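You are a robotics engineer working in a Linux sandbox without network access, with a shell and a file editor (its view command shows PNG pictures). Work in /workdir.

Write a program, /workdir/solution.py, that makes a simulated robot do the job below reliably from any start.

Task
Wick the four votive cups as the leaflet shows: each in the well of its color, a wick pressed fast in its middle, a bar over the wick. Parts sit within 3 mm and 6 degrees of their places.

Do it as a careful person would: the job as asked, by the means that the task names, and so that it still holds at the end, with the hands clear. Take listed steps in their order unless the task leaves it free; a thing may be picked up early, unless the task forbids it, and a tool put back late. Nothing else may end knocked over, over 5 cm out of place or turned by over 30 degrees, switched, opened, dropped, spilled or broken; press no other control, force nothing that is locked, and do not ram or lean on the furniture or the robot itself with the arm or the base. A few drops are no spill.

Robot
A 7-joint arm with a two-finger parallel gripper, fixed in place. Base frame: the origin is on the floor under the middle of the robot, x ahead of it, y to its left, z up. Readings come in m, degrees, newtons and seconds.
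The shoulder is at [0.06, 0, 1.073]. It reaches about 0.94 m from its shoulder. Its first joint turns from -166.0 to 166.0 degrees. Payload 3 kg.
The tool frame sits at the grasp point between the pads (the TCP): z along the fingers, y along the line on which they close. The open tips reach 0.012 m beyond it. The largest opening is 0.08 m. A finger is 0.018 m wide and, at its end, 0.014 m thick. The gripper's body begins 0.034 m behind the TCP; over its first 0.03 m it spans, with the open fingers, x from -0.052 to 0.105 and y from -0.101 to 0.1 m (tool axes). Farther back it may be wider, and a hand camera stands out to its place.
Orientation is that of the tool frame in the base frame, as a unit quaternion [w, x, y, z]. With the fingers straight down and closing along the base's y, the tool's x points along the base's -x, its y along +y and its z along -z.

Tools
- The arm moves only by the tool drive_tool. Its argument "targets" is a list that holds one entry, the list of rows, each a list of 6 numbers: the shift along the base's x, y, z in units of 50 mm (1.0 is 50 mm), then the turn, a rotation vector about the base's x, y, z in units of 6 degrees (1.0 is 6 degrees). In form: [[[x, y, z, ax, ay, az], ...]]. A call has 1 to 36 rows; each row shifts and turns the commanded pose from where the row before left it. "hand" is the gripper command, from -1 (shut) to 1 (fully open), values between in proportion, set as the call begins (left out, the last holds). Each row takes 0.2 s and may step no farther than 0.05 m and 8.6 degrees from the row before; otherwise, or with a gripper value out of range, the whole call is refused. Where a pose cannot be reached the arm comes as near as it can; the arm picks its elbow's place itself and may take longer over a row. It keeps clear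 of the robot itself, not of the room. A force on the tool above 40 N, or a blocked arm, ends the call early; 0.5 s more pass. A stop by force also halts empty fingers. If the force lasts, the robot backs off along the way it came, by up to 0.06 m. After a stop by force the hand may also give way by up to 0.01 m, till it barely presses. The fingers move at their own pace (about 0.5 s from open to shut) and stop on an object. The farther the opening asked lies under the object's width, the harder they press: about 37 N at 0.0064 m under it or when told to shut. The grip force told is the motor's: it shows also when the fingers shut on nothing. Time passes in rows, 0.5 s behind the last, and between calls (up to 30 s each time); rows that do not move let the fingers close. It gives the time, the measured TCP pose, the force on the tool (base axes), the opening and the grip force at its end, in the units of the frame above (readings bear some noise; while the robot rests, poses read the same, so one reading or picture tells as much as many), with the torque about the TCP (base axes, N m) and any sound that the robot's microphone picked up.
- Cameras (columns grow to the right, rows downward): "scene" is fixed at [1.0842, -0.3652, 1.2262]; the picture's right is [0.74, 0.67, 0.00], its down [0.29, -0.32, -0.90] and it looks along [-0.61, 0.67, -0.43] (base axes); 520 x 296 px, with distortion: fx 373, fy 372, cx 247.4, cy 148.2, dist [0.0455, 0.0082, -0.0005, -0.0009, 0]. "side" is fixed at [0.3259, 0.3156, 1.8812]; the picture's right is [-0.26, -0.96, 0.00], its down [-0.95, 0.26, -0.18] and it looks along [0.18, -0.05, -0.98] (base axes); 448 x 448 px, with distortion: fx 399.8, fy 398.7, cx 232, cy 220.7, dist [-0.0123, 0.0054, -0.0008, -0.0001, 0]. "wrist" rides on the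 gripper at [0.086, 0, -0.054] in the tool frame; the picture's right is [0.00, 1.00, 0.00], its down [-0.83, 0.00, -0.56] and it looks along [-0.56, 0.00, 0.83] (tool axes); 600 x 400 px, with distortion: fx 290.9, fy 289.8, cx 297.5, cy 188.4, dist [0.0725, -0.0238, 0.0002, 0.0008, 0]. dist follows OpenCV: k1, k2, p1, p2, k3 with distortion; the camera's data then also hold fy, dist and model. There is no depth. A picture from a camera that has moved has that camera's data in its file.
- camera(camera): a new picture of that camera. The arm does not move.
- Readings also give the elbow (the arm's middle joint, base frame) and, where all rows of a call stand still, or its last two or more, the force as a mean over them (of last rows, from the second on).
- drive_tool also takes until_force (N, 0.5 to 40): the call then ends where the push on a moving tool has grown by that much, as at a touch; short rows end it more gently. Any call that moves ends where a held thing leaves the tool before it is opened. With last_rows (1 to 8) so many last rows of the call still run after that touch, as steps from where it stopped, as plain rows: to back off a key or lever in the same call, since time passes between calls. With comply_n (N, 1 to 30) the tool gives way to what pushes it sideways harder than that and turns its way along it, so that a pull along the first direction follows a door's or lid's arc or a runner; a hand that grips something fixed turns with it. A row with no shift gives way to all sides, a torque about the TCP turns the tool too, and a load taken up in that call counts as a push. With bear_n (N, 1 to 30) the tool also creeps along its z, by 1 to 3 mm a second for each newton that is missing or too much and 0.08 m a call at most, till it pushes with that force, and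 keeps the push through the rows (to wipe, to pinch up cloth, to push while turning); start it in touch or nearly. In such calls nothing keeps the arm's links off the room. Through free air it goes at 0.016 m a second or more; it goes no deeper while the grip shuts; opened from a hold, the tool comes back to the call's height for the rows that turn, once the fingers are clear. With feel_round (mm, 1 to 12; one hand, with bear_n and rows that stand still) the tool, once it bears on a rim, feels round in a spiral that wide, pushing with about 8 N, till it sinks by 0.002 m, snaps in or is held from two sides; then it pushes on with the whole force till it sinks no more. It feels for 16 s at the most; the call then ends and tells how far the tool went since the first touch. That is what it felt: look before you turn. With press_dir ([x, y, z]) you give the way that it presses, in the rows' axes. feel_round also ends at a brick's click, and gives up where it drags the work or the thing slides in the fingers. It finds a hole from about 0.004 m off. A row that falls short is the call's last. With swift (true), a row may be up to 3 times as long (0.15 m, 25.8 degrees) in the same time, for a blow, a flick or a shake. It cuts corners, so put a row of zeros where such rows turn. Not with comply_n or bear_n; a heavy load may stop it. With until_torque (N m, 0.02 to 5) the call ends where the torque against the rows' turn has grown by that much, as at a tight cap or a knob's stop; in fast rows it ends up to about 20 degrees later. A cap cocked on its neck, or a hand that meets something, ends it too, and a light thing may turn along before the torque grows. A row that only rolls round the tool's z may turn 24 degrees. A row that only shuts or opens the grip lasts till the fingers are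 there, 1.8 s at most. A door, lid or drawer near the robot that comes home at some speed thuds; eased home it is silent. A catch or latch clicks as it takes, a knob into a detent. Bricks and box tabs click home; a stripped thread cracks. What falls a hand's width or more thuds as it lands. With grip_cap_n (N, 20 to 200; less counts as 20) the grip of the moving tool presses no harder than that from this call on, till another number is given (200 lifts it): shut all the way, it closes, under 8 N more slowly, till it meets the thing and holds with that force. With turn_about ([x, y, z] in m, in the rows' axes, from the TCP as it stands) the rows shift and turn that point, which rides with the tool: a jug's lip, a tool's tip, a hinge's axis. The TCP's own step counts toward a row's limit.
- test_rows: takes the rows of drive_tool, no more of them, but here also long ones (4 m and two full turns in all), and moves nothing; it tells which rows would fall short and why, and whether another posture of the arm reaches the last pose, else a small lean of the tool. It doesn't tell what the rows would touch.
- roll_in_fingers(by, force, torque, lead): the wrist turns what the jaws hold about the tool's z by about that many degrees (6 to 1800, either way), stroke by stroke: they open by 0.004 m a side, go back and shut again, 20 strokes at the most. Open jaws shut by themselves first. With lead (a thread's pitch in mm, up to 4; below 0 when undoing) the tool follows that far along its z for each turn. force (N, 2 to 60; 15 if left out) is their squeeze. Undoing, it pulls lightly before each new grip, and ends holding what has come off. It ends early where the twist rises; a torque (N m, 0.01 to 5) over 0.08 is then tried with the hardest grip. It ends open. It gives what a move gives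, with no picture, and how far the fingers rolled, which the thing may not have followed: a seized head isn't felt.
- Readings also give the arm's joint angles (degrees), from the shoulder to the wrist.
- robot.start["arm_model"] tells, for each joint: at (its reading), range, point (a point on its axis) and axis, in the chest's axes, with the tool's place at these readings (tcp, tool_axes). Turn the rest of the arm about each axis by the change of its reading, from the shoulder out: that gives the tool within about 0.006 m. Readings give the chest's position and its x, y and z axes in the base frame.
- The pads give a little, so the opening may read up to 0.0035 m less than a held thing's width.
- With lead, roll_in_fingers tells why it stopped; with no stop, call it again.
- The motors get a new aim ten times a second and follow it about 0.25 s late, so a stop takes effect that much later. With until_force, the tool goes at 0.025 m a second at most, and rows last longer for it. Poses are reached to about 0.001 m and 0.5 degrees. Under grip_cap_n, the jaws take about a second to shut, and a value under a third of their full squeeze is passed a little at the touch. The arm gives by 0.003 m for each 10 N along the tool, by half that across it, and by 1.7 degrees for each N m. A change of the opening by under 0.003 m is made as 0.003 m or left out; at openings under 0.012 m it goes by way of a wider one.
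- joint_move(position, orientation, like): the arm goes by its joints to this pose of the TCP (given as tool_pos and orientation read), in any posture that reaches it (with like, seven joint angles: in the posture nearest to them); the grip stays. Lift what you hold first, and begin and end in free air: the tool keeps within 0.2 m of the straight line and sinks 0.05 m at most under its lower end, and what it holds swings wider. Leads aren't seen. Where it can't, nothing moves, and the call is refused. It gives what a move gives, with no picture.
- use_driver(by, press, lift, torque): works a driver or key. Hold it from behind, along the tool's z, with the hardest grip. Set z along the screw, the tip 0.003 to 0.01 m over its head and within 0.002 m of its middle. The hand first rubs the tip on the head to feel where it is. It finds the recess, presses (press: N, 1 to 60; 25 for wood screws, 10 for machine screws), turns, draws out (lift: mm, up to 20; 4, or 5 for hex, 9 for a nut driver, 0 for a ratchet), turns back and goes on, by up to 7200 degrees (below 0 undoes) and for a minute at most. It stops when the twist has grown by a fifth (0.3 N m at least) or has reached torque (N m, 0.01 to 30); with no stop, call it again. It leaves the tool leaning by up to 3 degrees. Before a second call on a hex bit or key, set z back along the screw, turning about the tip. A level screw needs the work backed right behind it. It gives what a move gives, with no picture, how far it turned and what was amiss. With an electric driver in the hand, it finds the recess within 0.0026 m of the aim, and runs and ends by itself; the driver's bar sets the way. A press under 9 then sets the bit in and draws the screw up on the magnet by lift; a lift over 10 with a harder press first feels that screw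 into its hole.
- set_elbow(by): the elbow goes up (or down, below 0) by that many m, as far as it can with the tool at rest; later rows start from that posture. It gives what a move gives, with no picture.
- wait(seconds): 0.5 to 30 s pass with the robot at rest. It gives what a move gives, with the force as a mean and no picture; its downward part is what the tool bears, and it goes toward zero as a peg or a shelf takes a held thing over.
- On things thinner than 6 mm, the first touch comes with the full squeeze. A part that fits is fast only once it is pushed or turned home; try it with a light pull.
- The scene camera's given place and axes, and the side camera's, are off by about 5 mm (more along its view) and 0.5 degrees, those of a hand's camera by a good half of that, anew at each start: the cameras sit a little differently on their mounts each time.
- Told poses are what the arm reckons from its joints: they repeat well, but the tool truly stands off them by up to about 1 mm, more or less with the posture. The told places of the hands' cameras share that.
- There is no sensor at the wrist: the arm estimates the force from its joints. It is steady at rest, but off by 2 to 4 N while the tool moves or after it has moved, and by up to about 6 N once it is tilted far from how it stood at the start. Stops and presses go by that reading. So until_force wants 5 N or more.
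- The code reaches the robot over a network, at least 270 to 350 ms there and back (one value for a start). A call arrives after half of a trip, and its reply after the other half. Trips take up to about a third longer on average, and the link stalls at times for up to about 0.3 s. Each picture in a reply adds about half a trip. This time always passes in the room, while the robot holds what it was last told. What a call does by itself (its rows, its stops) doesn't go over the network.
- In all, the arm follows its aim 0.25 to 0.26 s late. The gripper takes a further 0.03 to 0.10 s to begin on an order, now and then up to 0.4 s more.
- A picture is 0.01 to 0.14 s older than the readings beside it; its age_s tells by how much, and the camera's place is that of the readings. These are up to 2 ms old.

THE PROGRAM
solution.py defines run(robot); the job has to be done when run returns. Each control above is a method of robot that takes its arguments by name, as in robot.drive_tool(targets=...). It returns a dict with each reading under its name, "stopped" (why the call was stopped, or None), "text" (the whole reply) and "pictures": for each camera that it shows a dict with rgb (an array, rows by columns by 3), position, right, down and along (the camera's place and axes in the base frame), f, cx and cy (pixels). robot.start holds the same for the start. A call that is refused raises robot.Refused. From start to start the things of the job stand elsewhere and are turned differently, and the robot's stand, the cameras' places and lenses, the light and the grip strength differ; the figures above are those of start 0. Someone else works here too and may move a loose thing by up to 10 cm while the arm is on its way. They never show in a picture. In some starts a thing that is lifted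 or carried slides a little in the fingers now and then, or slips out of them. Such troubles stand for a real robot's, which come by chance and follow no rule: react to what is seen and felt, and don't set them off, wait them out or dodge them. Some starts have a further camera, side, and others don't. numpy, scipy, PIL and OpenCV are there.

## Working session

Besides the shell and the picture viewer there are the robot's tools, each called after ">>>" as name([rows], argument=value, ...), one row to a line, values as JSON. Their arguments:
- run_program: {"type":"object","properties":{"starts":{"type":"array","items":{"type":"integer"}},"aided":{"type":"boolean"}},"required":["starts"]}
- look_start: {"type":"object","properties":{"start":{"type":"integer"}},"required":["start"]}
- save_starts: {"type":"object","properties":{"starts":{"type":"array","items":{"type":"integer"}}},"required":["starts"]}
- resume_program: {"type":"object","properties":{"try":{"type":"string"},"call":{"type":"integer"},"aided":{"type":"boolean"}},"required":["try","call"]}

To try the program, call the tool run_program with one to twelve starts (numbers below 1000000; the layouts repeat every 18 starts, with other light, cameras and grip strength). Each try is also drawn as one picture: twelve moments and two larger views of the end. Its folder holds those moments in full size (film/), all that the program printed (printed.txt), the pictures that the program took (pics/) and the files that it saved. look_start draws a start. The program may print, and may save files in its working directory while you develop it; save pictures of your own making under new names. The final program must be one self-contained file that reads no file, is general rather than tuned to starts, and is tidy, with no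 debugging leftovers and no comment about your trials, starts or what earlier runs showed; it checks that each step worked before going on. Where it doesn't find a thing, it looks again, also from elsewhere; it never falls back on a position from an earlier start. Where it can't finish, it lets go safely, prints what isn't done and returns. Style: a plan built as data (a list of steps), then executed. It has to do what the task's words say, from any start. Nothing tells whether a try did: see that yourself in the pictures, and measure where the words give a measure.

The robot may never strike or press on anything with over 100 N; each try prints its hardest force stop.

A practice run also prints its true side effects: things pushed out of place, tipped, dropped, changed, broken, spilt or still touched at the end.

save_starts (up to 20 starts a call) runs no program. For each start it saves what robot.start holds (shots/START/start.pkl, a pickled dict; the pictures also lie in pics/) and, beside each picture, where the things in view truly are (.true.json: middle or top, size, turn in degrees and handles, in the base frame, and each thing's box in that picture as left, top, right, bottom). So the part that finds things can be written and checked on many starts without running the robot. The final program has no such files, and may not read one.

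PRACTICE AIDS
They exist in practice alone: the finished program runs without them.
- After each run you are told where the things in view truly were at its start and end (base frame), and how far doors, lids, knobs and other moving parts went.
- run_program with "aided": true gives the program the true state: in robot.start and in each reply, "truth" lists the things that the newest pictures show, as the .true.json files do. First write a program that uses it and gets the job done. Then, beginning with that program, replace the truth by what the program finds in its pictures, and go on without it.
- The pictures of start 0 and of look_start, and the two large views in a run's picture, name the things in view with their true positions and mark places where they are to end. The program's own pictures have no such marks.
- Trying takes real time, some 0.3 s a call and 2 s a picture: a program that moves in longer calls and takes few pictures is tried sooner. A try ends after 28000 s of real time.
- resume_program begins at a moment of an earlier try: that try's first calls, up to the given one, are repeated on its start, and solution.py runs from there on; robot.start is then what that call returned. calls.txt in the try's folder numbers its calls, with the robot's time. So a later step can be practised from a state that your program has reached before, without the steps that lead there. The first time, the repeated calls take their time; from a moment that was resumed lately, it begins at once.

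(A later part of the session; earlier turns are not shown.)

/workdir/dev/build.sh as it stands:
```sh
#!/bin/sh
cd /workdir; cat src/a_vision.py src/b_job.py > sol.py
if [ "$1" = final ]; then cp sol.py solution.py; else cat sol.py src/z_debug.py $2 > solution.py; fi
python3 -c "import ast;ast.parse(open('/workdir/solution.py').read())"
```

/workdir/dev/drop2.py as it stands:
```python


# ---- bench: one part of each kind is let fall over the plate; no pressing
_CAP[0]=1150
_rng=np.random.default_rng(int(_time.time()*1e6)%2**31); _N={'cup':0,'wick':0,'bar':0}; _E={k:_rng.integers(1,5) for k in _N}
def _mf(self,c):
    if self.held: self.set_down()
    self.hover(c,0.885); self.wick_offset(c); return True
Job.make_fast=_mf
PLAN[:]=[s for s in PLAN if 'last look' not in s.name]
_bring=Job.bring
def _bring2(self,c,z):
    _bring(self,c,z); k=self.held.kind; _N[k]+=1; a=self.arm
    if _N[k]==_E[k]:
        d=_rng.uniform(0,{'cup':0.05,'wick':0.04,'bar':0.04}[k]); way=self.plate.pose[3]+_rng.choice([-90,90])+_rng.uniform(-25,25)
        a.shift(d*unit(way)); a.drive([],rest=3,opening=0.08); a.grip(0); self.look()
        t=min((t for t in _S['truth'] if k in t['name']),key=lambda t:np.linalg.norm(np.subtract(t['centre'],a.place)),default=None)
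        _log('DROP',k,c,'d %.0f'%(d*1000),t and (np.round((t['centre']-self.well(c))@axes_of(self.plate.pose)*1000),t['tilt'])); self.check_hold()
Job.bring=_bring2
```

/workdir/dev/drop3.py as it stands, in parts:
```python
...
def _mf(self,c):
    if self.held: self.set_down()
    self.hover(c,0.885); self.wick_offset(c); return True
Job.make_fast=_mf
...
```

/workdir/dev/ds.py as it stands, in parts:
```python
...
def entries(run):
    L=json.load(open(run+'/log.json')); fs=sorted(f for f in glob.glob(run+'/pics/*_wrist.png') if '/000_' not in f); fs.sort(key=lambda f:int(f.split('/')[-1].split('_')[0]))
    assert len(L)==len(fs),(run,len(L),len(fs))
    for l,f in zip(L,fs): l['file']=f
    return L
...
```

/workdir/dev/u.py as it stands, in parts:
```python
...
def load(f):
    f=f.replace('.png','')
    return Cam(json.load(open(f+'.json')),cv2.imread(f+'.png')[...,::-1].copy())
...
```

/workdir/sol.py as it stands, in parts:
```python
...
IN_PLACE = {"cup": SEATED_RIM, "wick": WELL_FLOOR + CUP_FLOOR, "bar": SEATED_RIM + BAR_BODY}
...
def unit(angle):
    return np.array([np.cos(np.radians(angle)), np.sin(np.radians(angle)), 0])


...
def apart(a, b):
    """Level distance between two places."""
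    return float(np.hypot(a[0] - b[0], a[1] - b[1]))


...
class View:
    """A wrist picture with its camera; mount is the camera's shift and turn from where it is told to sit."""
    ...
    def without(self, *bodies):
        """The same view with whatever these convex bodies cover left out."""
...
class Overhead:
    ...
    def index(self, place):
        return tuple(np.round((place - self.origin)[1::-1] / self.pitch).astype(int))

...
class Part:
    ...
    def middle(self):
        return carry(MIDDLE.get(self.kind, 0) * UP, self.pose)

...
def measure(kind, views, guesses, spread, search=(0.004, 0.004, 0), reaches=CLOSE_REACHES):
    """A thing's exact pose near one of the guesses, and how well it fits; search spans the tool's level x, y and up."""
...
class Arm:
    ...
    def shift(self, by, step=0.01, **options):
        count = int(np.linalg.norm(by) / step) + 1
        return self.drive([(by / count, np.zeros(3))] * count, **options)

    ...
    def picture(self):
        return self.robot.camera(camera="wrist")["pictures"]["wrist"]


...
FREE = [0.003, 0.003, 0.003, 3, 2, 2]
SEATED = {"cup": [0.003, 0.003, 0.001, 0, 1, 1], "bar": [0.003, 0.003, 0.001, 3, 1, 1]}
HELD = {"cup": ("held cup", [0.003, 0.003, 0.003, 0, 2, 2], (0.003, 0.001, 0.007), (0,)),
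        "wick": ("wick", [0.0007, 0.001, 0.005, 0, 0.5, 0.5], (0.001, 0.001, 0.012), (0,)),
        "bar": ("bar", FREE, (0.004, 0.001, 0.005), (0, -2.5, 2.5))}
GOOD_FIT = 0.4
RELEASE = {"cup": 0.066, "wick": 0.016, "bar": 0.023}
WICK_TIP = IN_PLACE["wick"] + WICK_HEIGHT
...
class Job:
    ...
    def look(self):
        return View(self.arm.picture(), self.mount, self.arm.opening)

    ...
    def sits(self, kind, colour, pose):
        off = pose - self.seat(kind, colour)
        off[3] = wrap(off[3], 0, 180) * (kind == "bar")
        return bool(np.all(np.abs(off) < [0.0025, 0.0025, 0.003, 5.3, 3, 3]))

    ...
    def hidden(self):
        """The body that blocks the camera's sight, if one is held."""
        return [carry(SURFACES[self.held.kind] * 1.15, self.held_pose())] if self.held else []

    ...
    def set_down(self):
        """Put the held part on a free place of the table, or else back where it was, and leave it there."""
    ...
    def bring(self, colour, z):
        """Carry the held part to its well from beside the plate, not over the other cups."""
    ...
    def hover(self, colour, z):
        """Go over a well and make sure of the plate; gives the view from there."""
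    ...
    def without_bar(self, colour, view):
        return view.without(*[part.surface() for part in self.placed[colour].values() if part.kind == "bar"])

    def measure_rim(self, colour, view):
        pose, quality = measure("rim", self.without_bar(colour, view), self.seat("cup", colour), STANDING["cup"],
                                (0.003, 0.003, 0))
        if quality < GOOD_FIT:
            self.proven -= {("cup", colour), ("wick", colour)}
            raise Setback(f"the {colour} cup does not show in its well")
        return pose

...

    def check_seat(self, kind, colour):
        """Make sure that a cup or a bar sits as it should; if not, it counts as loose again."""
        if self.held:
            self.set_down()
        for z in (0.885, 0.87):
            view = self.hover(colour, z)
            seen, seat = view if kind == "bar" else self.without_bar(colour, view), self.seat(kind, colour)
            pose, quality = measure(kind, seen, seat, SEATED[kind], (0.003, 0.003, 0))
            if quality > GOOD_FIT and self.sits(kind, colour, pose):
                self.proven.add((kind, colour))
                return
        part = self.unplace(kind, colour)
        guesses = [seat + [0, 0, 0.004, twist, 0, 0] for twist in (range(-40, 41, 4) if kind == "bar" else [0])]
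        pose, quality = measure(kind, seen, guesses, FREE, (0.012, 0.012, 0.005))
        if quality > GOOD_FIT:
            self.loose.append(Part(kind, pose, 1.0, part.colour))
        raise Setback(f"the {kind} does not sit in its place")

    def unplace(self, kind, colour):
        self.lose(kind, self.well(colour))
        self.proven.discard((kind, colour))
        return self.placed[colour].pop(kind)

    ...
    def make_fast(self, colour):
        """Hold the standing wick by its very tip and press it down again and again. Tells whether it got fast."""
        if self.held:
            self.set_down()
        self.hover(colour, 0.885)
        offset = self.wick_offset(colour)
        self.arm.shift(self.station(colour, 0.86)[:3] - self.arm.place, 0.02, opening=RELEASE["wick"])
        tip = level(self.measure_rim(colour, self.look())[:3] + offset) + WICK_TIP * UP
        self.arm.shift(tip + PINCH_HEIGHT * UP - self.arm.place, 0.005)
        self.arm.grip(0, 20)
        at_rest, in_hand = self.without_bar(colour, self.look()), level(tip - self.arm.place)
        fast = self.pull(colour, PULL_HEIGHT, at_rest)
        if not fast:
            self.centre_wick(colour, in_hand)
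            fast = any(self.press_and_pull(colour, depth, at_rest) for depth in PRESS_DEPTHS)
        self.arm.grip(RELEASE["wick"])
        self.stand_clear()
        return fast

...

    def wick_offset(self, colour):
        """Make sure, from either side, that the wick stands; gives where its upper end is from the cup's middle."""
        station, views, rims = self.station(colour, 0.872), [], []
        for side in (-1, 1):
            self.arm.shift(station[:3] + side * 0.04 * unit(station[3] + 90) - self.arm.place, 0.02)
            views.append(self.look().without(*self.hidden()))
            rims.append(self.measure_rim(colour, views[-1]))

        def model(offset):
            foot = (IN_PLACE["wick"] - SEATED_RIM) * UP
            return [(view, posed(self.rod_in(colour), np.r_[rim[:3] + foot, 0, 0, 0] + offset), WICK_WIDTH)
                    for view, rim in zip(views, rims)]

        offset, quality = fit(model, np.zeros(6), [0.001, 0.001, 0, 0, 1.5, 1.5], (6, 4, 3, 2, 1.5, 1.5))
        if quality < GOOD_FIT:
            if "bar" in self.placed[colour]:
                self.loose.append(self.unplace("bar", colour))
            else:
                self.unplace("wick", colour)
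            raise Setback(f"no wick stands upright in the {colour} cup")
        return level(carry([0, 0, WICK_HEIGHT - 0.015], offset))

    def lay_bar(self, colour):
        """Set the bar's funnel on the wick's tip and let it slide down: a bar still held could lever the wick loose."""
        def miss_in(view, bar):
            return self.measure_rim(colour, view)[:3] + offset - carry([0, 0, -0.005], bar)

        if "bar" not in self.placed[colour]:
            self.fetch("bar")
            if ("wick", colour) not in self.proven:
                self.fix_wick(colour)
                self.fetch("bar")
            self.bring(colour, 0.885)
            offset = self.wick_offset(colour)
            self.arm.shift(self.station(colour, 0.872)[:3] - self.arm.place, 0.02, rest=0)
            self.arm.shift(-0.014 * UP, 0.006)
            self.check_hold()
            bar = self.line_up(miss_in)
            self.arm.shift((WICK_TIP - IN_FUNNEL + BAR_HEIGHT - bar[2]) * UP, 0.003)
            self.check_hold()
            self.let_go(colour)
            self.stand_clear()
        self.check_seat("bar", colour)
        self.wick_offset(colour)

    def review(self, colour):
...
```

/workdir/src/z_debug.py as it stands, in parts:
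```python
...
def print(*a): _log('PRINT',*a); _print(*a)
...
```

```bash
cd /workdir && cp src/a_vision.py dev/a_vision_v10.py && cp src/b_job.py dev/b_job_v10.py && cat > dev/edit14.py <<'E'
def sub(f,a,b):
    s=open(f).read(); assert s.count(a)==1,(a,s.count(a)); open(f,'w').write(s.replace(a,b))
A,B='src/a_vision.py','src/b_job.py'
sub(B,'''GOOD_FIT = 0.4
''','''GOOD_FIT, SEATED_FIT = 0.4, {"cup": 0.4, "bar": 0.7}
''')
sub(B,'''    def check_seat(self, kind, colour):
        """Make sure that a cup or a bar sits as it should; if not, it counts as loose again."""
        if self.held:
            self.set_down()
        for z in (0.885, 0.87):
            view = self.hover(colour, z)
            seen, seat = view if kind == "bar" else self.without_bar(colour, view), self.seat(kind, colour)
            pose, quality = measure(kind, seen, seat, SEATED[kind], (0.003, 0.003, 0))
            if quality > GOOD_FIT and self.sits(kind, colour, pose):
                self.proven.add((kind, colour))
                return
        part = self.unplace(kind, colour)
        guesses = [seat + [0, 0, 0.004, twist, 0, 0] for twist in (range(-40, 41, 4) if kind == "bar" else [0])]
        pose, quality = measure(kind, seen, guesses, FREE, (0.012, 0.012, 0.005))
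''','''    def side_views(self, colour):
        """Two views of a cup, from either side along the plate."""
        station, views = self.station(colour, 0.872), []
        for side in (-1, 1):
            self.arm.shift(station[:3] + side * 0.04 * unit(station[3] + 90) - self.arm.place, 0.02)
            views.append(self.look().without(*self.hidden()))
        return views

    def check_seat(self, kind, colour):
        """Make sure that a cup or a bar sits as it should, and give the views; if not, it counts as loose again."""
        if self.held:
            self.set_down()
        for z in (0.885, 0.87):
            view, seat = self.hover(colour, z), self.seat(kind, colour)
            views = self.side_views(colour) if kind == "bar" else [self.without_bar(colour, view)]
            pose, quality = measure(kind, views, seat, SEATED[kind], (0.003, 0.003, 0))
            if quality > SEATED_FIT[kind] and self.sits(kind, colour, pose):
                self.proven.add((kind, colour))
                return views
        part = self.unplace(kind, colour)
        guesses = [seat + [0, 0, 0.004, twist, 0, pitch] for twist, pitch in ASKEW[kind]]
        pose, quality = measure(kind, views, guesses, FREE, (0.008, 0.008, 0.003))
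''')
sub(B,'''HELD = {''','''ASKEW = {"cup": [(0, 0)], "bar": [(0, -6), (0, 6)] + [(twist, 0) for twist in range(-40, 41, 4)]}
HELD = {''')
sub(B,'''    def wick_offset(self, colour):
        """Make sure, from either side, that the wick stands; gives where its upper end is from the cup's middle."""
        station, views, rims = self.station(colour, 0.872), [], []
        for side in (-1, 1):
            self.arm.shift(station[:3] + side * 0.04 * unit(station[3] + 90) - self.arm.place, 0.02)
            views.append(self.look().without(*self.hidden()))
            rims.append(self.measure_rim(colour, views[-1]))
''','''    def wick_offset(self, colour, views):
        """Make sure from the side views that the wick stands; gives where its upper end is from the cup's middle."""
        rims = [self.measure_rim(colour, view) for view in views]
''')
sub(B,'''        self.hover(colour, 0.885)
        offset = self.wick_offset(colour)
''','''        self.hover(colour, 0.885)
        offset = self.wick_offset(colour, self.side_views(colour))
''')
sub(B,'''            self.bring(colour, 0.885)
            offset = self.wick_offset(colour)
''','''            self.bring(colour, 0.885)
            offset = self.wick_offset(colour, self.side_views(colour))
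''')
sub(B,'''        self.check_seat("bar", colour)
        self.wick_offset(colour)
''','''        self.wick_offset(colour, self.check_seat("bar", colour))
''')
E
python3 dev/edit14.py && sh dev/build.sh final && grep -n "wick_offset\|check_seat" sol.py dev/judge.py dev/exp16.py; cat dev/judge.py dev/exp16.py
cat > dev/t57.py <<'E'
import re,glob,json,sys,numpy as np,time
sys.path[:0]=['.','dev']
import sol,ds
np.set_printoptions(precision=2,suppress=True,linewidth=200)
for r,n in(('239',472),('241',350),('243',434),('243',360)):
    run='runs/058_start'+r; E=ds.entries(run); i=[e['n'] for e in E].index(n); e=E[i]; T=e['truth']; mount=np.array(json.load(open(run+'/mount.json'))); tp=np.array(e['tool_pos'])
    vs=[sol.View(ds.picture(x['file']),mount,x['opening']) for x in E[i+1:i+3]]
    bar=min((t for t in T if 'bar' in t['name']),key=lambda t:sol.apart(t['centre'],tp)); plate=[t for t in T if 'plate' in t['name']][0]
    yaw=[x for k,x in plate.items() if 'turn' in k or 'yaw' in k][0]+90; seat=np.array([tp[0],tp[1],sol.IN_PLACE['bar'],yaw,0,0]); t=time.process_time()
    p,q=sol.measure('bar',vs,[seat+[0,0,0.004,a,0,b] for a,b in sol.ASKEW['bar']],sol.FREE,(0.008,0.008,0.003))
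    print(q,(p-seat)*[1e3,1e3,1e3,1,1,1],(sol.Part('bar',p).middle-bar['centre'])*1e3,bar['tilt'],time.process_time()-t)
E
python3 dev/t57.py
```

```text
sol.py:1490:    def check_seat(self, kind, colour):
sol.py:1590:        self.check_seat("cup", colour)
sol.py:1612:        offset = self.wick_offset(colour, self.side_views(colour))
sol.py:1654:    def wick_offset(self, colour, views):
sol.py:1683:            offset = self.wick_offset(colour, self.side_views(colour))
sol.py:1692:        self.wick_offset(colour, self.check_seat("bar", colour))
sol.py:1697:        self.check_seat("cup", colour)


# ---- after the job: log the true end state, then tip every cup to see whether its wick is fast
import random
_rnd=random.Random(); _V={}
def _tn(name,p):
    ts=sorted((t for t in _S['truth'] if name in t['name']),key=lambda t:apart(t['centre'],p)); return ts[0] if ts else None
_cr=Arm.creep
def _creep(self,n):
    if n>PULL_HEIGHT and _V.get('quick'): p=self.push; self.drive([(n*0.001*UP,np.zeros(3))],rest=2); r=self.push-p
    else: r=_cr(self,n)
    _V.setdefault('F',[]).append(round(r,1)); return r
Arm.creep=_creep
_pp=Job.press_and_pull
def _pp2(self,c,depth,v):
    _V.update(quick=VARY and _rnd.random()<0.4,F=[]); w0=_tn('wick',self.arm.place); r=_pp(self,c,depth,v); cu=_tn(c,self.arm.place); w=_tn('wick',self.arm.place)
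    _log('PULL',_json.dumps(dict(c=c,depth=depth,seen=r,z=cu['foot_top_z'][0],wz=w['foot_top_z'][0],tilt=w0['tilt'],hand=np.round(self.arm.axes[2,:2]*57.3,2).tolist(),op=self.arm.opening,**_V))); return r
Job.press_and_pull=_pp2; VARY=True
_ci=Job.close_in
def _ci2(self,m,t):
    r=_ci(self,m,t); _log('miss',np.round(m@self.arm.axes*1000,2)[:2],r); return r
Job.close_in=_ci2
_lg=Job.let_go
def _lg2(self,c):
    if self.held.kind=='bar': self.look(); _log('BAR SEATED',c,self.arm.reading['force'])
    _lg(self,c)
Job.let_go=_lg2
def tip(j,a,c):
    j.hover(c,0.885); w=level(j.well(c)); wk=_tn('wick',w); b=_tn('bar',w); cu=_tn('cup',w); end=[cu['name'],cu['centre'],cu['tilt'],wk['centre'],wk['tilt'],b['centre'],b['tilt']]
    a.shift(w+0.85*UP-a.place,0.02,opening=0.072); a.shift(w+0.805*UP-a.place,0.01); a.grip(0); a.shift(0.02*UP,0.005); a.rise(0.95); j.placed[c].clear()
    az=azimuth(j.plate.pose)-75; s=stance_at(around(0.45,az,1.05),az+90); a.follow(j.route(s)+sweep(s,stance_at(s,az+90,-108))); j.look()
    cu=_tn(c,a.place); wk=_tn('wick',a.place); held=a.opening>0.04
    ok=bool(cu and wk and abs(cu['tilt']-wk['tilt'])<2 and abs(np.linalg.norm(np.subtract(cu['centre'],wk['centre']))-0.0175)<0.002)
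    r=[c,ok,held,cu and [cu['tilt'],cu['centre']],wk and [wk['tilt'],wk['centre']],end]; a.follow(sweep(a.stance,s),0.08); return r
_J=[]; _ji=Job.__init__
def _init(self,r): _ji(self,r); _J.append(self)
Job.__init__=_init
_job=_run
def _run(robot):
    _job(robot); j=_J[0]; out=open('trials.txt','w'); _log('JOB END')
    for c in COLOURS:
        if len(j.placed[c])==3:
            try: out.write(_json.dumps(tip(j,j.arm,c))+'\n'); out.flush()
            except Setback as e: print('judge',e); j.break_off()


# ---- bench: log every slide; one bar is let go askew on purpose (needs dev/judge.py before it)
VARY=False; _CAP[0]=1500
_ASKEW=[_rnd.randint(1,4)]; _NB=[0]; _M=[np.zeros(3)]
_ci3=Job.close_in
def _ci4(self,m,t): _M[0]=m; return _ci3(self,m,t)
Job.close_in=_ci4
def _lg3(self,c):
    bar=self.held.kind=='bar'
    if bar:
        _NB[0]+=1; askew=_NB[0] in _ASKEW
        if askew: self.arm.drive([(np.zeros(3),UP*_rnd.choice([-11,11]))])
    _lg(self,c)
    if bar:
        self.look(); b=_tn('bar',self.arm.place)
        _log('SLID',_json.dumps(dict(c=c,inside='askew' if askew else 'again' if _NB[0]-1 in _ASKEW else 'plain',n=_S['n'],miss=np.round(_M[0]@self.arm.axes*1000,2)[:2].tolist(),bar=[b['centre'],b['tilt'],round(float(wrap(b['yaw']-self.plate.pose[3]-90,0,180)),1)],text=[])))
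Job.let_go=_lg3
0.9127180946064505 [-1.09  4.1   3.57 -0.2   0.09  5.46] [-0.25 -0.46  0.6 ] 6 2.114535678
0.7878788998252467 [ 1.5   0.71  3.77 -0.6   1.57 -2.67] [-1.2  -0.43  0.78] 7 1.8284377520000001
0.9346755007480053 [0.27 2.26 3.36 1.11 0.1  5.58] [ 0.85 -1.1   0.4 ] 6 1.899783395
0.9047920658903302 [ 0.03 -0.06  0.49  0.49 -0.2  -0.23] [ 0.81 -0.7   0.49] 0 1.8227722450000003
```

```bash
cd /workdir && sed -i 's/self.wick_offset(c);/self.wick_offset(c,self.side_views(c));/' dev/drop2.py dev/drop3.py && sh dev/build.sh x "dev/judge.py dev/exp16.py"; cat dev/t37.py
```

```text
import glob,json,sys,collections,numpy as np
R=[]
for d in sorted(glob.glob(f'runs/{sys.argv[1]}_*')):
    s=int(d.split('start')[1]); S={}
    for l in open(d+'/out.txt'):
        if ' SLID ' in l: r=json.loads(l.split(' SLID ')[1]); S.setdefault(r['c'],[]).append(r)
    try: T={t[0]:t for t in map(json.loads,open(d+'/trials.txt'))}
    except Exception: T={}
    for c,rs in S.items():
        t=T.get(c); r=rs[-1]; print(s,c[0],len(rs),'FAST' if t and t[1] else 'LOOSE' if t and t[2] else '-',r['inside'],r['miss'],r['bar'][0][2],r['bar'][1:],r['text'])
        if t and t[2]: R.append(dict(r,ok=t[1],s=s))
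def tab(name,key):
    D=collections.defaultdict(list)
    for r in R: D[key(r)].append(r['ok'])
    print(name,' | '.join('%s: %d/%d'%(k,sum(v),len(v)) for k,v in sorted(D.items())))
tab('inside',lambda r:r['inside']); tab('s',lambda r:r['s'])
```

>>> run_program(starts=[248,249,250,251,252,253,254,255], aided=true)

```text
start 248: the program ran to its end; ended at 1099 s after 621 calls; force stops 0; side effects: vt wick1 on the floor; vt bar1 on the floor; vt cup green on the floor; vt wick2 on the floor; vt bar2 on the floor; vt cup blue on the floor; picture: runs/059_start248/film.png
truly, at the start (base frame, m): pouring plate middle [0.314, 0.509, 0.75], turned -94.0 degrees; white votive cup middle [0.055, 0.381, 0.766], turned -141.0 degrees; votive wick middle [0.479, 0.561, 0.777], turned -14.0 degrees; centering bar middle [0.466, 0.478, 0.747], turned -43.0 degrees; green votive cup middle [0.126, 0.502, 0.766], turned -54.0 degrees; votive wick middle [0.518, 0.601, 0.777], turned -11.0 degrees; centering bar middle [0.593, 0.514, 0.747], turned 83.0 degrees; blue votive cup middle [-0.115, 0.622, 0.766], turned 120.0 degrees; votive wick middle [0.607, 0.696, 0.777], turned -14.0 degrees; centering bar middle [0.548, 0.409, 0.747], turned 85.0 degrees; red votive cup middle [-0.06, 0.371, 0.766], turned -66.0 degrees; votive wick middle [0.718, 0.456, 0.777], turned 4.0 degrees; centering bar middle [0.639, 0.372, 0.747], turned 51.0 degrees
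truly, at the end (base frame, m): pouring plate middle [0.314, 0.509, 0.75], turned -94.0 degrees; white votive cup middle [-3.044, -11.925, -59.998], turned 171.0 degrees; votive wick middle [0.416, -0.256, 0.005], turned -66.0 degrees; centering bar middle [0.426, -0.163, 0.014], turned 91.0 degrees; green votive cup middle [0.032, -0.437, 0.027], turned -173.0 degrees; votive wick middle [0.034, -0.454, 0.027], turned 6.0 degrees; centering bar middle [0.553, -0.157, 0.008], turned 102.0 degrees; blue votive cup middle [0.3, -0.505, 0.028], turned 2.0 degrees; votive wick middle [0.499, -0.095, 0.006], turned 150.0 degrees; centering bar middle [0.438, -0.591, 0.007], turned 148.0 degrees; red votive cup middle [-9.048, -11.926, -59.991], turned -67.0 degrees; votive wick middle [0.344, -0.627, 0.005], turned -44.0 degrees; centering bar middle [-0.028, -0.277, 0.007], turned 173.0 degrees
truly, parts that move: blue mailer right inner wall turns from 90 (shut) to 0 (open) degrees: 0 at the start, 0 to 0 on the way, 0 at the end
wick in the red cup: the arm does not get where it should
wick in the red cup: the arm does not get where it should
bar on the white cup: the bar does not sit in its place
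All four cups are wicked.

start 249: the program ran to its end; ended at 1174 s after 691 calls; force stops 0; side effects: vt cup white on the floor; vt wick1 on the floor; vt bar1 on the floor; vt cup green on the floor; vt wick2 on the floor; vt bar2 on the floor; picture: runs/059_start249/film.png
truly, at the start (base frame, m): pouring plate middle [0.232, 0.592, 0.75], turned -4.0 degrees; white votive cup middle [0.232, 0.45, 0.766], turned -153.0 degrees; votive wick middle [0.452, 0.592, 0.777], turned -13.0 degrees; centering bar middle [0.318, 0.74, 0.747], turned 49.0 degrees; green votive cup middle [-0.201, 0.566, 0.766], turned 82.0 degrees; votive wick middle [0.498, 0.616, 0.777], turned 16.0 degrees; centering bar middle [0.518, 0.549, 0.747], turned 121.0 degrees; blue votive cup middle [-0.076, 0.729, 0.766], turned 24.0 degrees; votive wick middle [0.608, 0.652, 0.777], turned -11.0 degrees; centering bar middle [0.54, 0.435, 0.747], turned 88.0 degrees; red votive cup middle [0.117, 0.429, 0.766], turned 116.0 degrees; votive wick middle [0.653, 0.628, 0.777], turned -140.0 degrees; centering bar middle [0.645, 0.471, 0.747], turned 131.0 degrees
truly, at the end (base frame, m): pouring plate middle [0.232, 0.592, 0.75], turned -4.0 degrees; white votive cup middle [0.511, -0.288, 0.028], turned -73.0 degrees; votive wick middle [0.18, -0.522, 0.005], turned -82.0 degrees; centering bar middle [0.533, 0.09, 0.021], turned -76.0 degrees; green votive cup middle [0.241, -0.304, 0.028], turned -133.0 degrees; votive wick middle [0.448, -0.309, 0.005], turned -146.0 degrees; centering bar middle [0.343, -0.289, 0.008], turned 130.0 degrees; blue votive cup middle [-7.103, -11.872, -59.995], turned -2.0 degrees; votive wick middle [0.442, -0.052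, 0.005], turned -35.0 degrees; centering bar middle [0.272, -0.514, 0.008], turned -164.0 degrees; red votive cup middle [-9.105, -11.87, -59.998], turned 177.0 degrees; votive wick middle [0.535, 0.094, 0.039], turned -109.0 degrees; centering bar middle [0.517, 0.097, 0.007], turned 2.0 degrees
truly, parts that move: blue mailer right inner wall turns from 90 (shut) to 0 (open) degrees: 0 at the start, 0 to 0 on the way, 0 at the end
bar on the green cup: the bar does not sit in its place
All four cups are wicked.

start 250: the program ran to its end; ended at 916 s after 550 calls; force stops 0; side effects: vt cup white on the floor; vt wick1 on the floor; vt bar1 on the floor; vt wick2 on the floor; vt bar2 on the floor; vt cup blue on the floor; picture: runs/059_start250/film.png
truly, at the start (base frame, m): pouring plate middle [0.029, 0.636, 0.75], turned -20.0 degrees; white votive cup middle [-0.184, 0.426, 0.766], turned -134.0 degrees; votive wick middle [0.292, 0.631, 0.777], turned -153.0 degrees; centering bar middle [0.317, 0.711, 0.747], turned 36.0 degrees; green votive cup middle [0.182, 0.433, 0.766], turned -7.0 degrees; votive wick middle [0.336, 0.575, 0.777], turned 2.0 degrees; centering bar middle [0.318, 0.517, 0.747], turned 19.0 degrees; blue votive cup middle [-0.07, 0.46, 0.766], turned 106.0 degrees; votive wick middle [0.438, 0.498, 0.777], turned -75.0 degrees; centering bar middle [0.34, 0.431, 0.747], turned 116.0 degrees; red votive cup middle [-0.336, 0.619, 0.766], turned -125.0 degrees; votive wick middle [0.436, 0.629, 0.777], turned 145.0 degrees; centering bar middle [0.42, 0.429, 0.747], turned 89.0 degrees
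truly, at the end (base frame, m): pouring plate middle [0.029, 0.636, 0.75], turned -20.0 degrees; white votive cup middle [1.493, 0.422, 0.028], turned -139.0 degrees; votive wick middle [0.622, -0.866, 0.005], turned -76.0 degrees; centering bar middle [-0.253, -0.226, 0.007], turned -84.0 degrees; green votive cup middle [-5.313, -11.874, -59.994], turned 21.0 degrees; votive wick middle [0.633, 0.015, 0.035], turned -79.0 degrees; centering bar middle [0.842, -0.064, 0.008], turned 2.0 degrees; blue votive cup middle [0.616, 0.012, 0.032], turned -64.0 degrees; votive wick middle [0.351, -0.449, 0.005], turned 179.0 degrees; centering bar middle [0.632, -0.046, 0.008], turned -68.0 degrees; red votive cup middle [0.68, -0.391, 0.026], turned 165.0 degrees; votive wick middle [0.487, 0.054, 0.005], turned 23.0 degrees; centering bar middle [0.644, 0.017, 0.037], turned -95.0 degrees
truly, parts that move: blue mailer right inner wall turns from 90 (shut) to 0 (open) degrees: 0 at the start, 0 to 0 on the way, 0 at the end
bar on the green cup: the bar does not sit in its place
All four cups are wicked.

start 251: the program ran to its end; ended at 771 s after 450 calls; force stops 0; side effects: vt wick1 on the floor; vt bar1 on the floor; vt cup green on the floor; vt wick2 on the floor; vt bar2 on the floor; vt bar3 on the floor; picture: runs/059_start251/film.png
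truly, at the start (base frame, m): pouring plate middle [0.188, 0.715, 0.75], turned -5.0 degrees; white votive cup middle [0.026, 0.554, 0.766], turned -26.0 degrees; votive wick middle [0.344, 0.601, 0.777], turned 6.0 degrees; centering bar middle [0.325, 0.501, 0.747], turned -173.0 degrees; green votive cup middle [0.166, 0.536, 0.766], turned -82.0 degrees; votive wick middle [0.398, 0.744, 0.777], turned -20.0 degrees; centering bar middle [0.466, 0.584, 0.747], turned 122.0 degrees; blue votive cup middle [-0.067, 0.758, 0.766], turned -103.0 degrees; votive wick middle [0.444, 0.764, 0.777], turned 19.0 degrees; centering bar middle [0.472, 0.478, 0.747], turned 100.0 degrees; red votive cup middle [-0.2, 0.47, 0.766], turned -63.0 degrees; votive wick middle [0.489, 0.736, 0.777], turned -83.0 degrees; centering bar middle [0.532, 0.548, 0.747], turned 88.0 degrees
truly, at the end (base frame, m): pouring plate middle [0.188, 0.715, 0.75], turned -5.0 degrees; white votive cup middle [-3.2, -11.824, -59.998], turned -1.0 degrees; votive wick middle [0.477, 0.03, 0.037], turned 18.0 degrees; centering bar middle [0.869, -0.032, 0.007], turned 176.0 degrees; green votive cup middle [1.024, -0.794, 0.028], turned -55.0 degrees; votive wick middle [0.795, -0.331, 0.005], turned -46.0 degrees; centering bar middle [0.701, -0.291, 0.008], turned 124.0 degrees; blue votive cup middle [-0.062, 0.854, 0.766], turned -101.0 degrees; votive wick middle [0.444, 0.764, 0.777], turned 19.0 degrees; centering bar middle [1.068, -0.214, 0.007], turned -74.0 degrees; red votive cup middle [0.521, -0.111, 0.026], turned 141.0 degrees; votive wick middle [0.602, -0.212, 0.005], turned 152.0 degrees; centering bar middle [0.532, 0.548, 0.747], turned 88.0 degrees
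truly, parts that move: blue mailer right inner wall turns from 90 (shut) to 0 (open) degrees: 0 at the start, 0 to 0 on the way, 0 at the end
blue cup: there is no cup that the hand can get at
blue cup: there is no cup that the hand can get at
blue cup: there is no cup that the hand can get at
blue cup: there is no cup that the hand can get at
blue cup: there is no cup that the hand can get at
blue cup: there is no cup that the hand can get at
Not done: blue cup, wick in the blue cup, bar on the blue cup, last look at the blue cup

start 252: the program ran to its end; ended at 1064 s after 653 calls; force stops 0; side effects: vt cup white on the floor; vt wick1 on the floor; vt bar1 on the floor; vt cup green on the floor; vt wick2 on the floor; vt bar2 on the floor; picture: runs/059_start252/film.png
truly, at the start (base frame, m): pouring plate middle [0.602, 0.407, 0.75], turned 94.0 degrees; white votive cup middle [0.293, 0.68, 0.766], turned 23.0 degrees; votive wick middle [0.762, 0.277, 0.777], turned -44.0 degrees; centering bar middle [0.657, 0.154, 0.747], turned 17.0 degrees; green votive cup middle [0.422, 0.274, 0.766], turned -146.0 degrees; votive wick middle [0.798, 0.257, 0.777], turned -55.0 degrees; centering bar middle [0.862, 0.343, 0.747], turned 164.0 degrees; blue votive cup middle [0.44, 0.625, 0.766], turned -111.0 degrees; votive wick middle [0.838, 0.134, 0.777], turned -11.0 degrees; centering bar middle [0.725, 0.007, 0.747], turned 51.0 degrees; red votive cup middle [0.284, 0.474, 0.766], turned -29.0 degrees; votive wick middle [0.801, 0.091, 0.777], turned -57.0 degrees; centering bar middle [0.689, 0.107, 0.747], turned 54.0 degrees
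truly, at the end (base frame, m): pouring plate middle [0.602, 0.407, 0.75], turned 94.0 degrees; white votive cup middle [0.444, -0.365, 0.027], turned -45.0 degrees; votive wick middle [0.411, -0.291, 0.012], turned -74.0 degrees; centering bar middle [-0.126, -0.283, 0.008], turned -84.0 degrees; green votive cup middle [0.051, -0.522, 0.027], turned -173.0 degrees; votive wick middle [0.139, -0.266, 0.005], turned -111.0 degrees; centering bar middle [0.568, -0.153, 0.007], turned -138.0 degrees; blue votive cup middle [0.157, -0.651, 0.028], turned -88.0 degrees; votive wick middle [0.456, -0.353, 0.028], turned -45.0 degrees; centering bar middle [0.231, -0.698, 0.008], turned -122.0 degrees; red votive cup middle [-14.868, -1.784, -59.996], turned -41.0 degrees; votive wick middle [0.053, -0.54, 0.028], turned 7.0 degrees; centering bar middle [0.302, -0.6, 0.008], turned -156.0 degrees
truly, parts that move: blue mailer right inner wall turns from 90 (shut) to 0 (open) degrees: 0 at the start, 0 to 0 on the way, 0 at the end
bar on the green cup: the bar does not sit in its place
All four cups are wicked.

start 253: the program ran to its end; ended at 1124 s after 679 calls; force stops 0; side effects: vt cup white on the floor; vt wick1 on the floor; vt bar1 on the floor; vt cup green on the floor; vt wick2 on the floor; vt bar2 on the floor; picture: runs/059_start253/film.png
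truly, at the start (base frame, m): pouring plate middle [0.224, 0.479, 0.75], turned -130.0 degrees; white votive cup middle [0.128, 0.672, 0.766], turned -86.0 degrees; votive wick middle [0.578, 0.399, 0.777], turned -22.0 degrees; centering bar middle [0.453, 0.48, 0.747], turned -45.0 degrees; green votive cup middle [0.154, 0.803, 0.766], turned -5.0 degrees; votive wick middle [0.625, 0.368, 0.777], turned -28.0 degrees; centering bar middle [0.722, 0.366, 0.747], turned 42.0 degrees; blue votive cup middle [-0.039, 0.611, 0.766], turned -92.0 degrees; votive wick middle [0.593, 0.172, 0.777], turned -70.0 degrees; centering bar middle [0.425, 0.089, 0.747], turned 67.0 degrees; red votive cup middle [0.072, 0.534, 0.766], turned -33.0 degrees; votive wick middle [0.518, 0.182, 0.777], turned -34.0 degrees; centering bar middle [0.446, 0.202, 0.747], turned 10.0 degrees
truly, at the end (base frame, m): pouring plate middle [0.223, 0.479, 0.75], turned -130.0 degrees; white votive cup middle [0.669, -0.641, 0.027], turned -51.0 degrees; votive wick middle [0.472, -0.452, 0.018], turned -64.0 degrees; centering bar middle [0.435, -1.673, 0.007], turned 80.0 degrees; green votive cup middle [0.735, -0.925, 0.028], turned -95.0 degrees; votive wick middle [0.39, 0.025, 0.005], turned 103.0 degrees; centering bar middle [0.478, -1.679, 0.008], turned 88.0 degrees; blue votive cup middle [-13.716, -3.156, -59.996], turned -158.0 degrees; votive wick middle [-0.026, -1.276, 0.005], turned 35.0 degrees; centering bar middle [0.458, -0.023, 0.009], turned -2.0 degrees; red votive cup middle [0.471, -0.44, 0.031], turned -18.0 degrees; votive wick middle [0.655, -0.652, 0.028], turned -44.0 degrees; centering bar middle [0.219, -0.863, 0.008], turned 48.0 degrees
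truly, parts that move: blue mailer right inner wall turns from 90 (shut) to 0 (open) degrees: 0 at the start, 0 to 0 on the way, 0 at the end
bar on the red cup: the bar does not sit in its place
All four cups are wicked.

start 254: the program ran to its end; ended at 1091 s after 637 calls; force stops 0; side effects: vt wick1 on the floor; vt bar1 on the floor; vt cup green on the floor; vt wick2 on the floor; vt bar2 on the floor; vt cup blue on the floor; picture: runs/059_start254/film.png
truly, at the start (base frame, m): pouring plate middle [0.31, 0.586, 0.75], turned -139.0 degrees; white votive cup middle [0.185, 0.658, 0.766], turned -85.0 degrees; votive wick middle [0.48, 0.448, 0.777], turned 171.0 degrees; centering bar middle [0.407, 0.47, 0.747], turned 150.0 degrees; green votive cup middle [0.11, 0.576, 0.766], turned 19.0 degrees; votive wick middle [0.541, 0.441, 0.777], turned 87.0 degrees; centering bar middle [0.617, 0.508, 0.747], turned -142.0 degrees; blue votive cup middle [0.028, 0.644, 0.766], turned 163.0 degrees; votive wick middle [0.721, 0.342, 0.777], turned -60.0 degrees; centering bar middle [0.67, 0.463, 0.747], turned -103.0 degrees; red votive cup middle [0.109, 0.736, 0.766], turned 79.0 degrees; votive wick middle [0.693, 0.29, 0.777], turned -7.0 degrees; centering bar middle [0.518, 0.128, 0.747], turned 28.0 degrees
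truly, at the end (base frame, m): pouring plate middle [0.309, 0.586, 0.75], turned -139.0 degrees; white votive cup middle [-10.815, -5.914, -59.997], turned -29.0 degrees; votive wick middle [0.514, -0.015, 0.005], turned -149.0 degrees; centering bar middle [0.302, -0.867, 0.007], turned 71.0 degrees; green votive cup middle [0.666, -0.187, 0.028], turned -42.0 degrees; votive wick middle [0.26, -0.76, 0.005], turned -102.0 degrees; centering bar middle [0.591, -0.549, 0.008], turned 102.0 degrees; blue votive cup middle [0.762, -1.79, 0.027], turned -45.0 degrees; votive wick middle [0.93, -0.498, 0.005], turned 78.0 degrees; centering bar middle [0.829, -0.599, 0.008], turned 116.0 degrees; red votive cup middle [0.461, -0.605, 0.027], turned -13.0 degrees; votive wick middle [0.457, -0.622, 0.028], turned -13.0 degrees; centering bar middle [0.563, -0.042, 0.007], turned 129.0 degrees
truly, parts that move: blue mailer right inner wall turns from 90 (shut) to 0 (open) degrees: 0 at the start, 0 to 0 on the way, 0 at the end
wick in the blue cup: the wick slipped out of the fingers
bar on the blue cup: the bar does not sit in its place
All four cups are wicked.

start 255: the program ran to its end; ended at 1117 s after 653 calls; force stops 0; side effects: vt cup white on the floor; vt wick1 on the floor; vt bar1 on the floor; vt wick2 on the floor; vt bar2 on the floor; vt cup blue on the floor; picture: runs/059_start255/film.png
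truly, at the start (base frame, m): pouring plate middle [0.444, 0.598, 0.75], turned 124.0 degrees; white votive cup middle [0.101, 0.637, 0.766], turned -91.0 degrees; votive wick middle [0.569, 0.375, 0.777], turned 154.0 degrees; centering bar middle [0.429, 0.342, 0.747], turned -171.0 degrees; green votive cup middle [0.254, 0.508, 0.766], turned -152.0 degrees; votive wick middle [0.694, 0.447, 0.777], turned -36.0 degrees; centering bar middle [0.666, 0.337, 0.747], turned -168.0 degrees; blue votive cup middle [0.228, 0.752, 0.766], turned -94.0 degrees; votive wick middle [0.741, 0.241, 0.777], turned -167.0 degrees; centering bar middle [0.66, 0.198, 0.747], turned -142.0 degrees; red votive cup middle [0.356, 0.409, 0.766], turned -79.0 degrees; votive wick middle [0.815, 0.212, 0.777], turned -158.0 degrees; centering bar middle [0.793, 0.305, 0.747], turned 82.0 degrees
truly, at the end (base frame, m): pouring plate middle [0.444, 0.598, 0.75], turned 124.0 degrees; white votive cup middle [1.162, -1.535, 0.028], turned 136.0 degrees; votive wick middle [0.545, -1.052, 0.005], turned 118.0 degrees; centering bar middle [0.385, -1.321, 0.008], turned -85.0 degrees; green votive cup middle [-12.12, -4.536, -59.995], turned -176.0 degrees; votive wick middle [0.621, 0.082, 0.005], turned 127.0 degrees; centering bar middle [-0.171, -0.649, 0.007], turned 95.0 degrees; blue votive cup middle [0.413, -0.562, 0.028], turned -49.0 degrees; votive wick middle [0.149, -0.945, 0.005], turned -43.0 degrees; centering bar middle [0.364, 0.114, 0.007], turned -93.0 degrees; red votive cup middle [-0.086, -0.782, 0.028], turned -89.0 degrees; votive wick middle [0.318, -0.68, 0.005], turned -72.0 degrees; centering bar middle [0.281, -0.813, 0.107], turned -36.0 degrees
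truly, parts that move: blue mailer right inner wall turns from 90 (shut) to 0 (open) degrees: 0 at the start, 0 to 0 on the way, 0 at the end
bar on the green cup: the bar does not sit in its place
bar on the blue cup: the bar slipped out of the fingers
All four cups are wicked.
```

```bash
cd /workdir; python3 dev/t37.py 059 | grep -v FAST; grep -l FAULT runs/059_*/out.txt; grep -n -m1 -B12 -A14 "no cup that" runs/059_start251/out.txt | sed 's/  */ /g' | cut -c1-200; echo; grep -n -B8 -A4 "does not get" runs/059_start248/out.txt | sed 's/  */ /g' | cut -c1-330 | head -40
```

```text
254 g 1 LOOSE plain [0.26, 0.82] 0.806 [0, -0.3] []
inside again: 7/7 | plain: 23/24
s 248: 4/4 | 249: 4/4 | 250: 4/4 | 251: 3/3 | 252: 4/4 | 253: 4/4 | 254: 3/4 | 255: 4/4
56- 111.8 #62 > approach <cup blue [-0.068 0.7574 0.792 0. ] l0 p0 s0.94 m0> <g 15+0 t0+0 h(0, 0, -0.012) w0.056>
57- 116.5 #64 m cup q0.82 d [ 0.5 -0.1 -0.2 0. -0. -0.1] tool [ 0.1 0.7 88.7] err [-0.8 0.2 -0.2] tilt 0
58- 119.4 #66 m cup q0.19 d [-1.9 -4.3 -0.1 0. 0. -0. ] tool [ 3.4 -4. 22.9] err [ -7.8 -100.2 -0.1] tilt 0
59- 122.0 #67 < approach -> False
60- 122.0 #67 > approach <cup blue [-0.0678 0.7582 0.792 0. ] l0 p0 s0.94 m0> <g 15+0 t0+0 h(0, 0, -0.012) w0.056>
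61- 124.0 #69 stock + <cup blue [-0.0637 0.8536 0.792 0. ] l0 p0 s0.90 m0> - <cup blue [-0.0678 0.7582 0.792 0. ] l0 p0 s0.94 m1>
62- 124.0 #69 < approach -> False
63- 124.0 #69 > approach <cup blue [-0.0637 0.8536 0.792 0. ] l0 p0 s0.90 m0> <g 75+0 t30+0 h(0, 0, -0.012) w0.056>
64- 129.0 #71 m cup q0.83 d [ 0.3 -2. -0.7 0. -0. -0. ] tool [-4.5 -0.2 89.3] err [-1.4 -2.4 -0.7] tilt 0
65- 131.8 #73 m cup q0.54 d [ 1. -1.4 -0.2 0. -0.1 0. ] tool [-5.2 -1.3 23.9] err [-0.4 -3.8 -0.2] tilt 0
66- 137.0 #76 m cup q0.43 d [-0.1 3.4 -0.2 0. -0. -0. ] tool [-8.3 2.5 -8.4] err [-0.5 -0.4 -0.2] tilt 0
67- 139.9 #77 < approach -> False
68: 139.9 #77 PRINT blue cup: there is no cup that the hand can get at
69- 141.6 #78 > seat_cup blue
70- 141.6 #78 examine <cup blue [-0.0625 0.8536 0.792 0. ] l0 p0 s0.90 m0?>
71- 148.5 #84 recognise <cup [-0.062 0.853 0.7917 0.009 ] l0 p0 s0.81 m0> mid [-0.062 0.853 0.7657] truth ([-0.062, 0.854, 0.766], 0) cpu 4.2
72- 148.5 #84 PRINT blue cup: there is no cup that the hand can get at
73- 155.5 #85 > seat_cup blue
74- 155.5 #85 examine <cup blue [-0.062 0.853 0.7917 0.009 ] l0 p0 s0.90 m0?>
75- 162.1 #91 recognise <cup [-0.0621 0.853 0.7918 0.1548] l0 p0 s0.82 m0> mid [-0.0621 0.853 0.7658] truth ([-0.062, 0.854, 0.766], 0) cpu 4.4
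76- 162.1 #91 PRINT blue cup: there is no cup that the hand can get at
77- 169.4 #92 > seat_cup blue
78- 169.4 #92 examine <cup blue [-0.0621 0.853 0.7918 0.1548] l0 p0 s0.90 m0?>
79- 176.0 #98 recognise <cup [-0.0623 0.8529 0.7917 0.2468] l0 p0 s0.83 m0> mid [-0.0623 0.8529 0.7657] truth ([-0.062, 0.854, 0.766], 0) cpu 3.6
80- 176.0 #98 PRINT blue cup: there is no cup that the hand can get at
81- 182.3 #99 > seat_cup blue
82- 182.3 #99 examine <cup blue [-0.0623 0.8529 0.7917 0.2468] l0 p0 s0.90 m0?>

207- 470.7 #271 < approach -> True
208- 474.3 #273 = pick_up <wick [0.607 0.6977 0.74 0. ] l0 p0 s0.88 m0> <g 60+0 t38+0 h(0, 0, 0.067) w0.0024> -> True
209- 474.3 #273 > set_down
210- 474.3 #273 = free_spot -> ([ 0.1398 0.5037 0.807 29.0965 38. ],<wick [ 0.1398 0.5037 0.74 -30.9035] l0 p0 s0.90 m0>)
211- 484.9 #275 STOP None ["out of reach, approached as far as the arm can: row 4 (row 4: the arm would meet the robot's body; short by 0.011 m and 0.0 degrees)"] [0.1405, 0.5031, 0.8709] [2.4, -0.3, -0.7] 0.0021 [145.3, 24.1, -62.2, 141.6, -61.2, 12.5, 118.6]
212- 490.9 #277 = regroup -> None
213- 496.0 #278 STOP None ["out of reach, approached as far as the arm can: row 17 (row 17: the arm would meet the robot's body; short by 0.011 m and 0.0 degrees)"] [0.1394, 0.5036, 0.8705] [1.9, 0.0, -1.2] 0.0021 [144.8, 23.8, -61.5, 141.5, -61.5, 12.7, 118.3]
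214- 502.1 #280 = regroup -> None
215: 502.1 #280 PRINT wick in the red cup: the arm does not get where it should
216- 502.1 #280 > fix_wick red
217- 502.1 #280 > set_down
218- 502.1 #280 = free_spot -> ([ 0.1398 0.5037 0.807 -0.9035 38. ],<wick [ 0.1398 0.5037 0.74 -60.9035] l0 p0 s0.90 m0>)
219- 508.2 #281 STOP None ["out of reach, approached as far as the arm can: row 18 (row 18: the arm would meet the robot's body; short by 0.01 m and 0.0 degrees)"] [0.1399, 0.5047, 0.8914] [2.1, 0.3, -1.2] 0.0021 [144.8, 22.7, -55.3, 134.2, -32.4, 38.5, 118.6]
220- 514.6 #283 = regroup -> None
221- 520.3 #284 STOP None ["out of reach, approached as far as the arm can: row 18 (row 18: the arm would meet the robot's body; short by 0.008 m and 0.0 degrees)"] [0.14, 0.5042, 0.8899] [0.5, -1.1, -0.4] 0.0021 [143.9, 22.5, -54.4, 134.2, -32.8, 38.5, 119.1]
222- 526.8 #286 = regroup -> None
223: 526.8 #286 PRINT wick in the red cup: the arm does not get where it should
224- 526.8 #286 > fix_wick red
225- 526.8 #286 > set_down
226- 526.8 #286 = free_spot -> ([ 0.4418 0.3818 0.807 113.0965 38. ],<wick [ 0.4418 0.3818 0.74 53.0965] l0 p0 s0.90 m0>)
227- 540.0 #290 > approach <wick [ 0.4418 0.3818 0.74 53.0965] l0 p0 s0.90 m0> <g 345+0 t0+0 h(0, 0, 0.067) w0.0024>
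```

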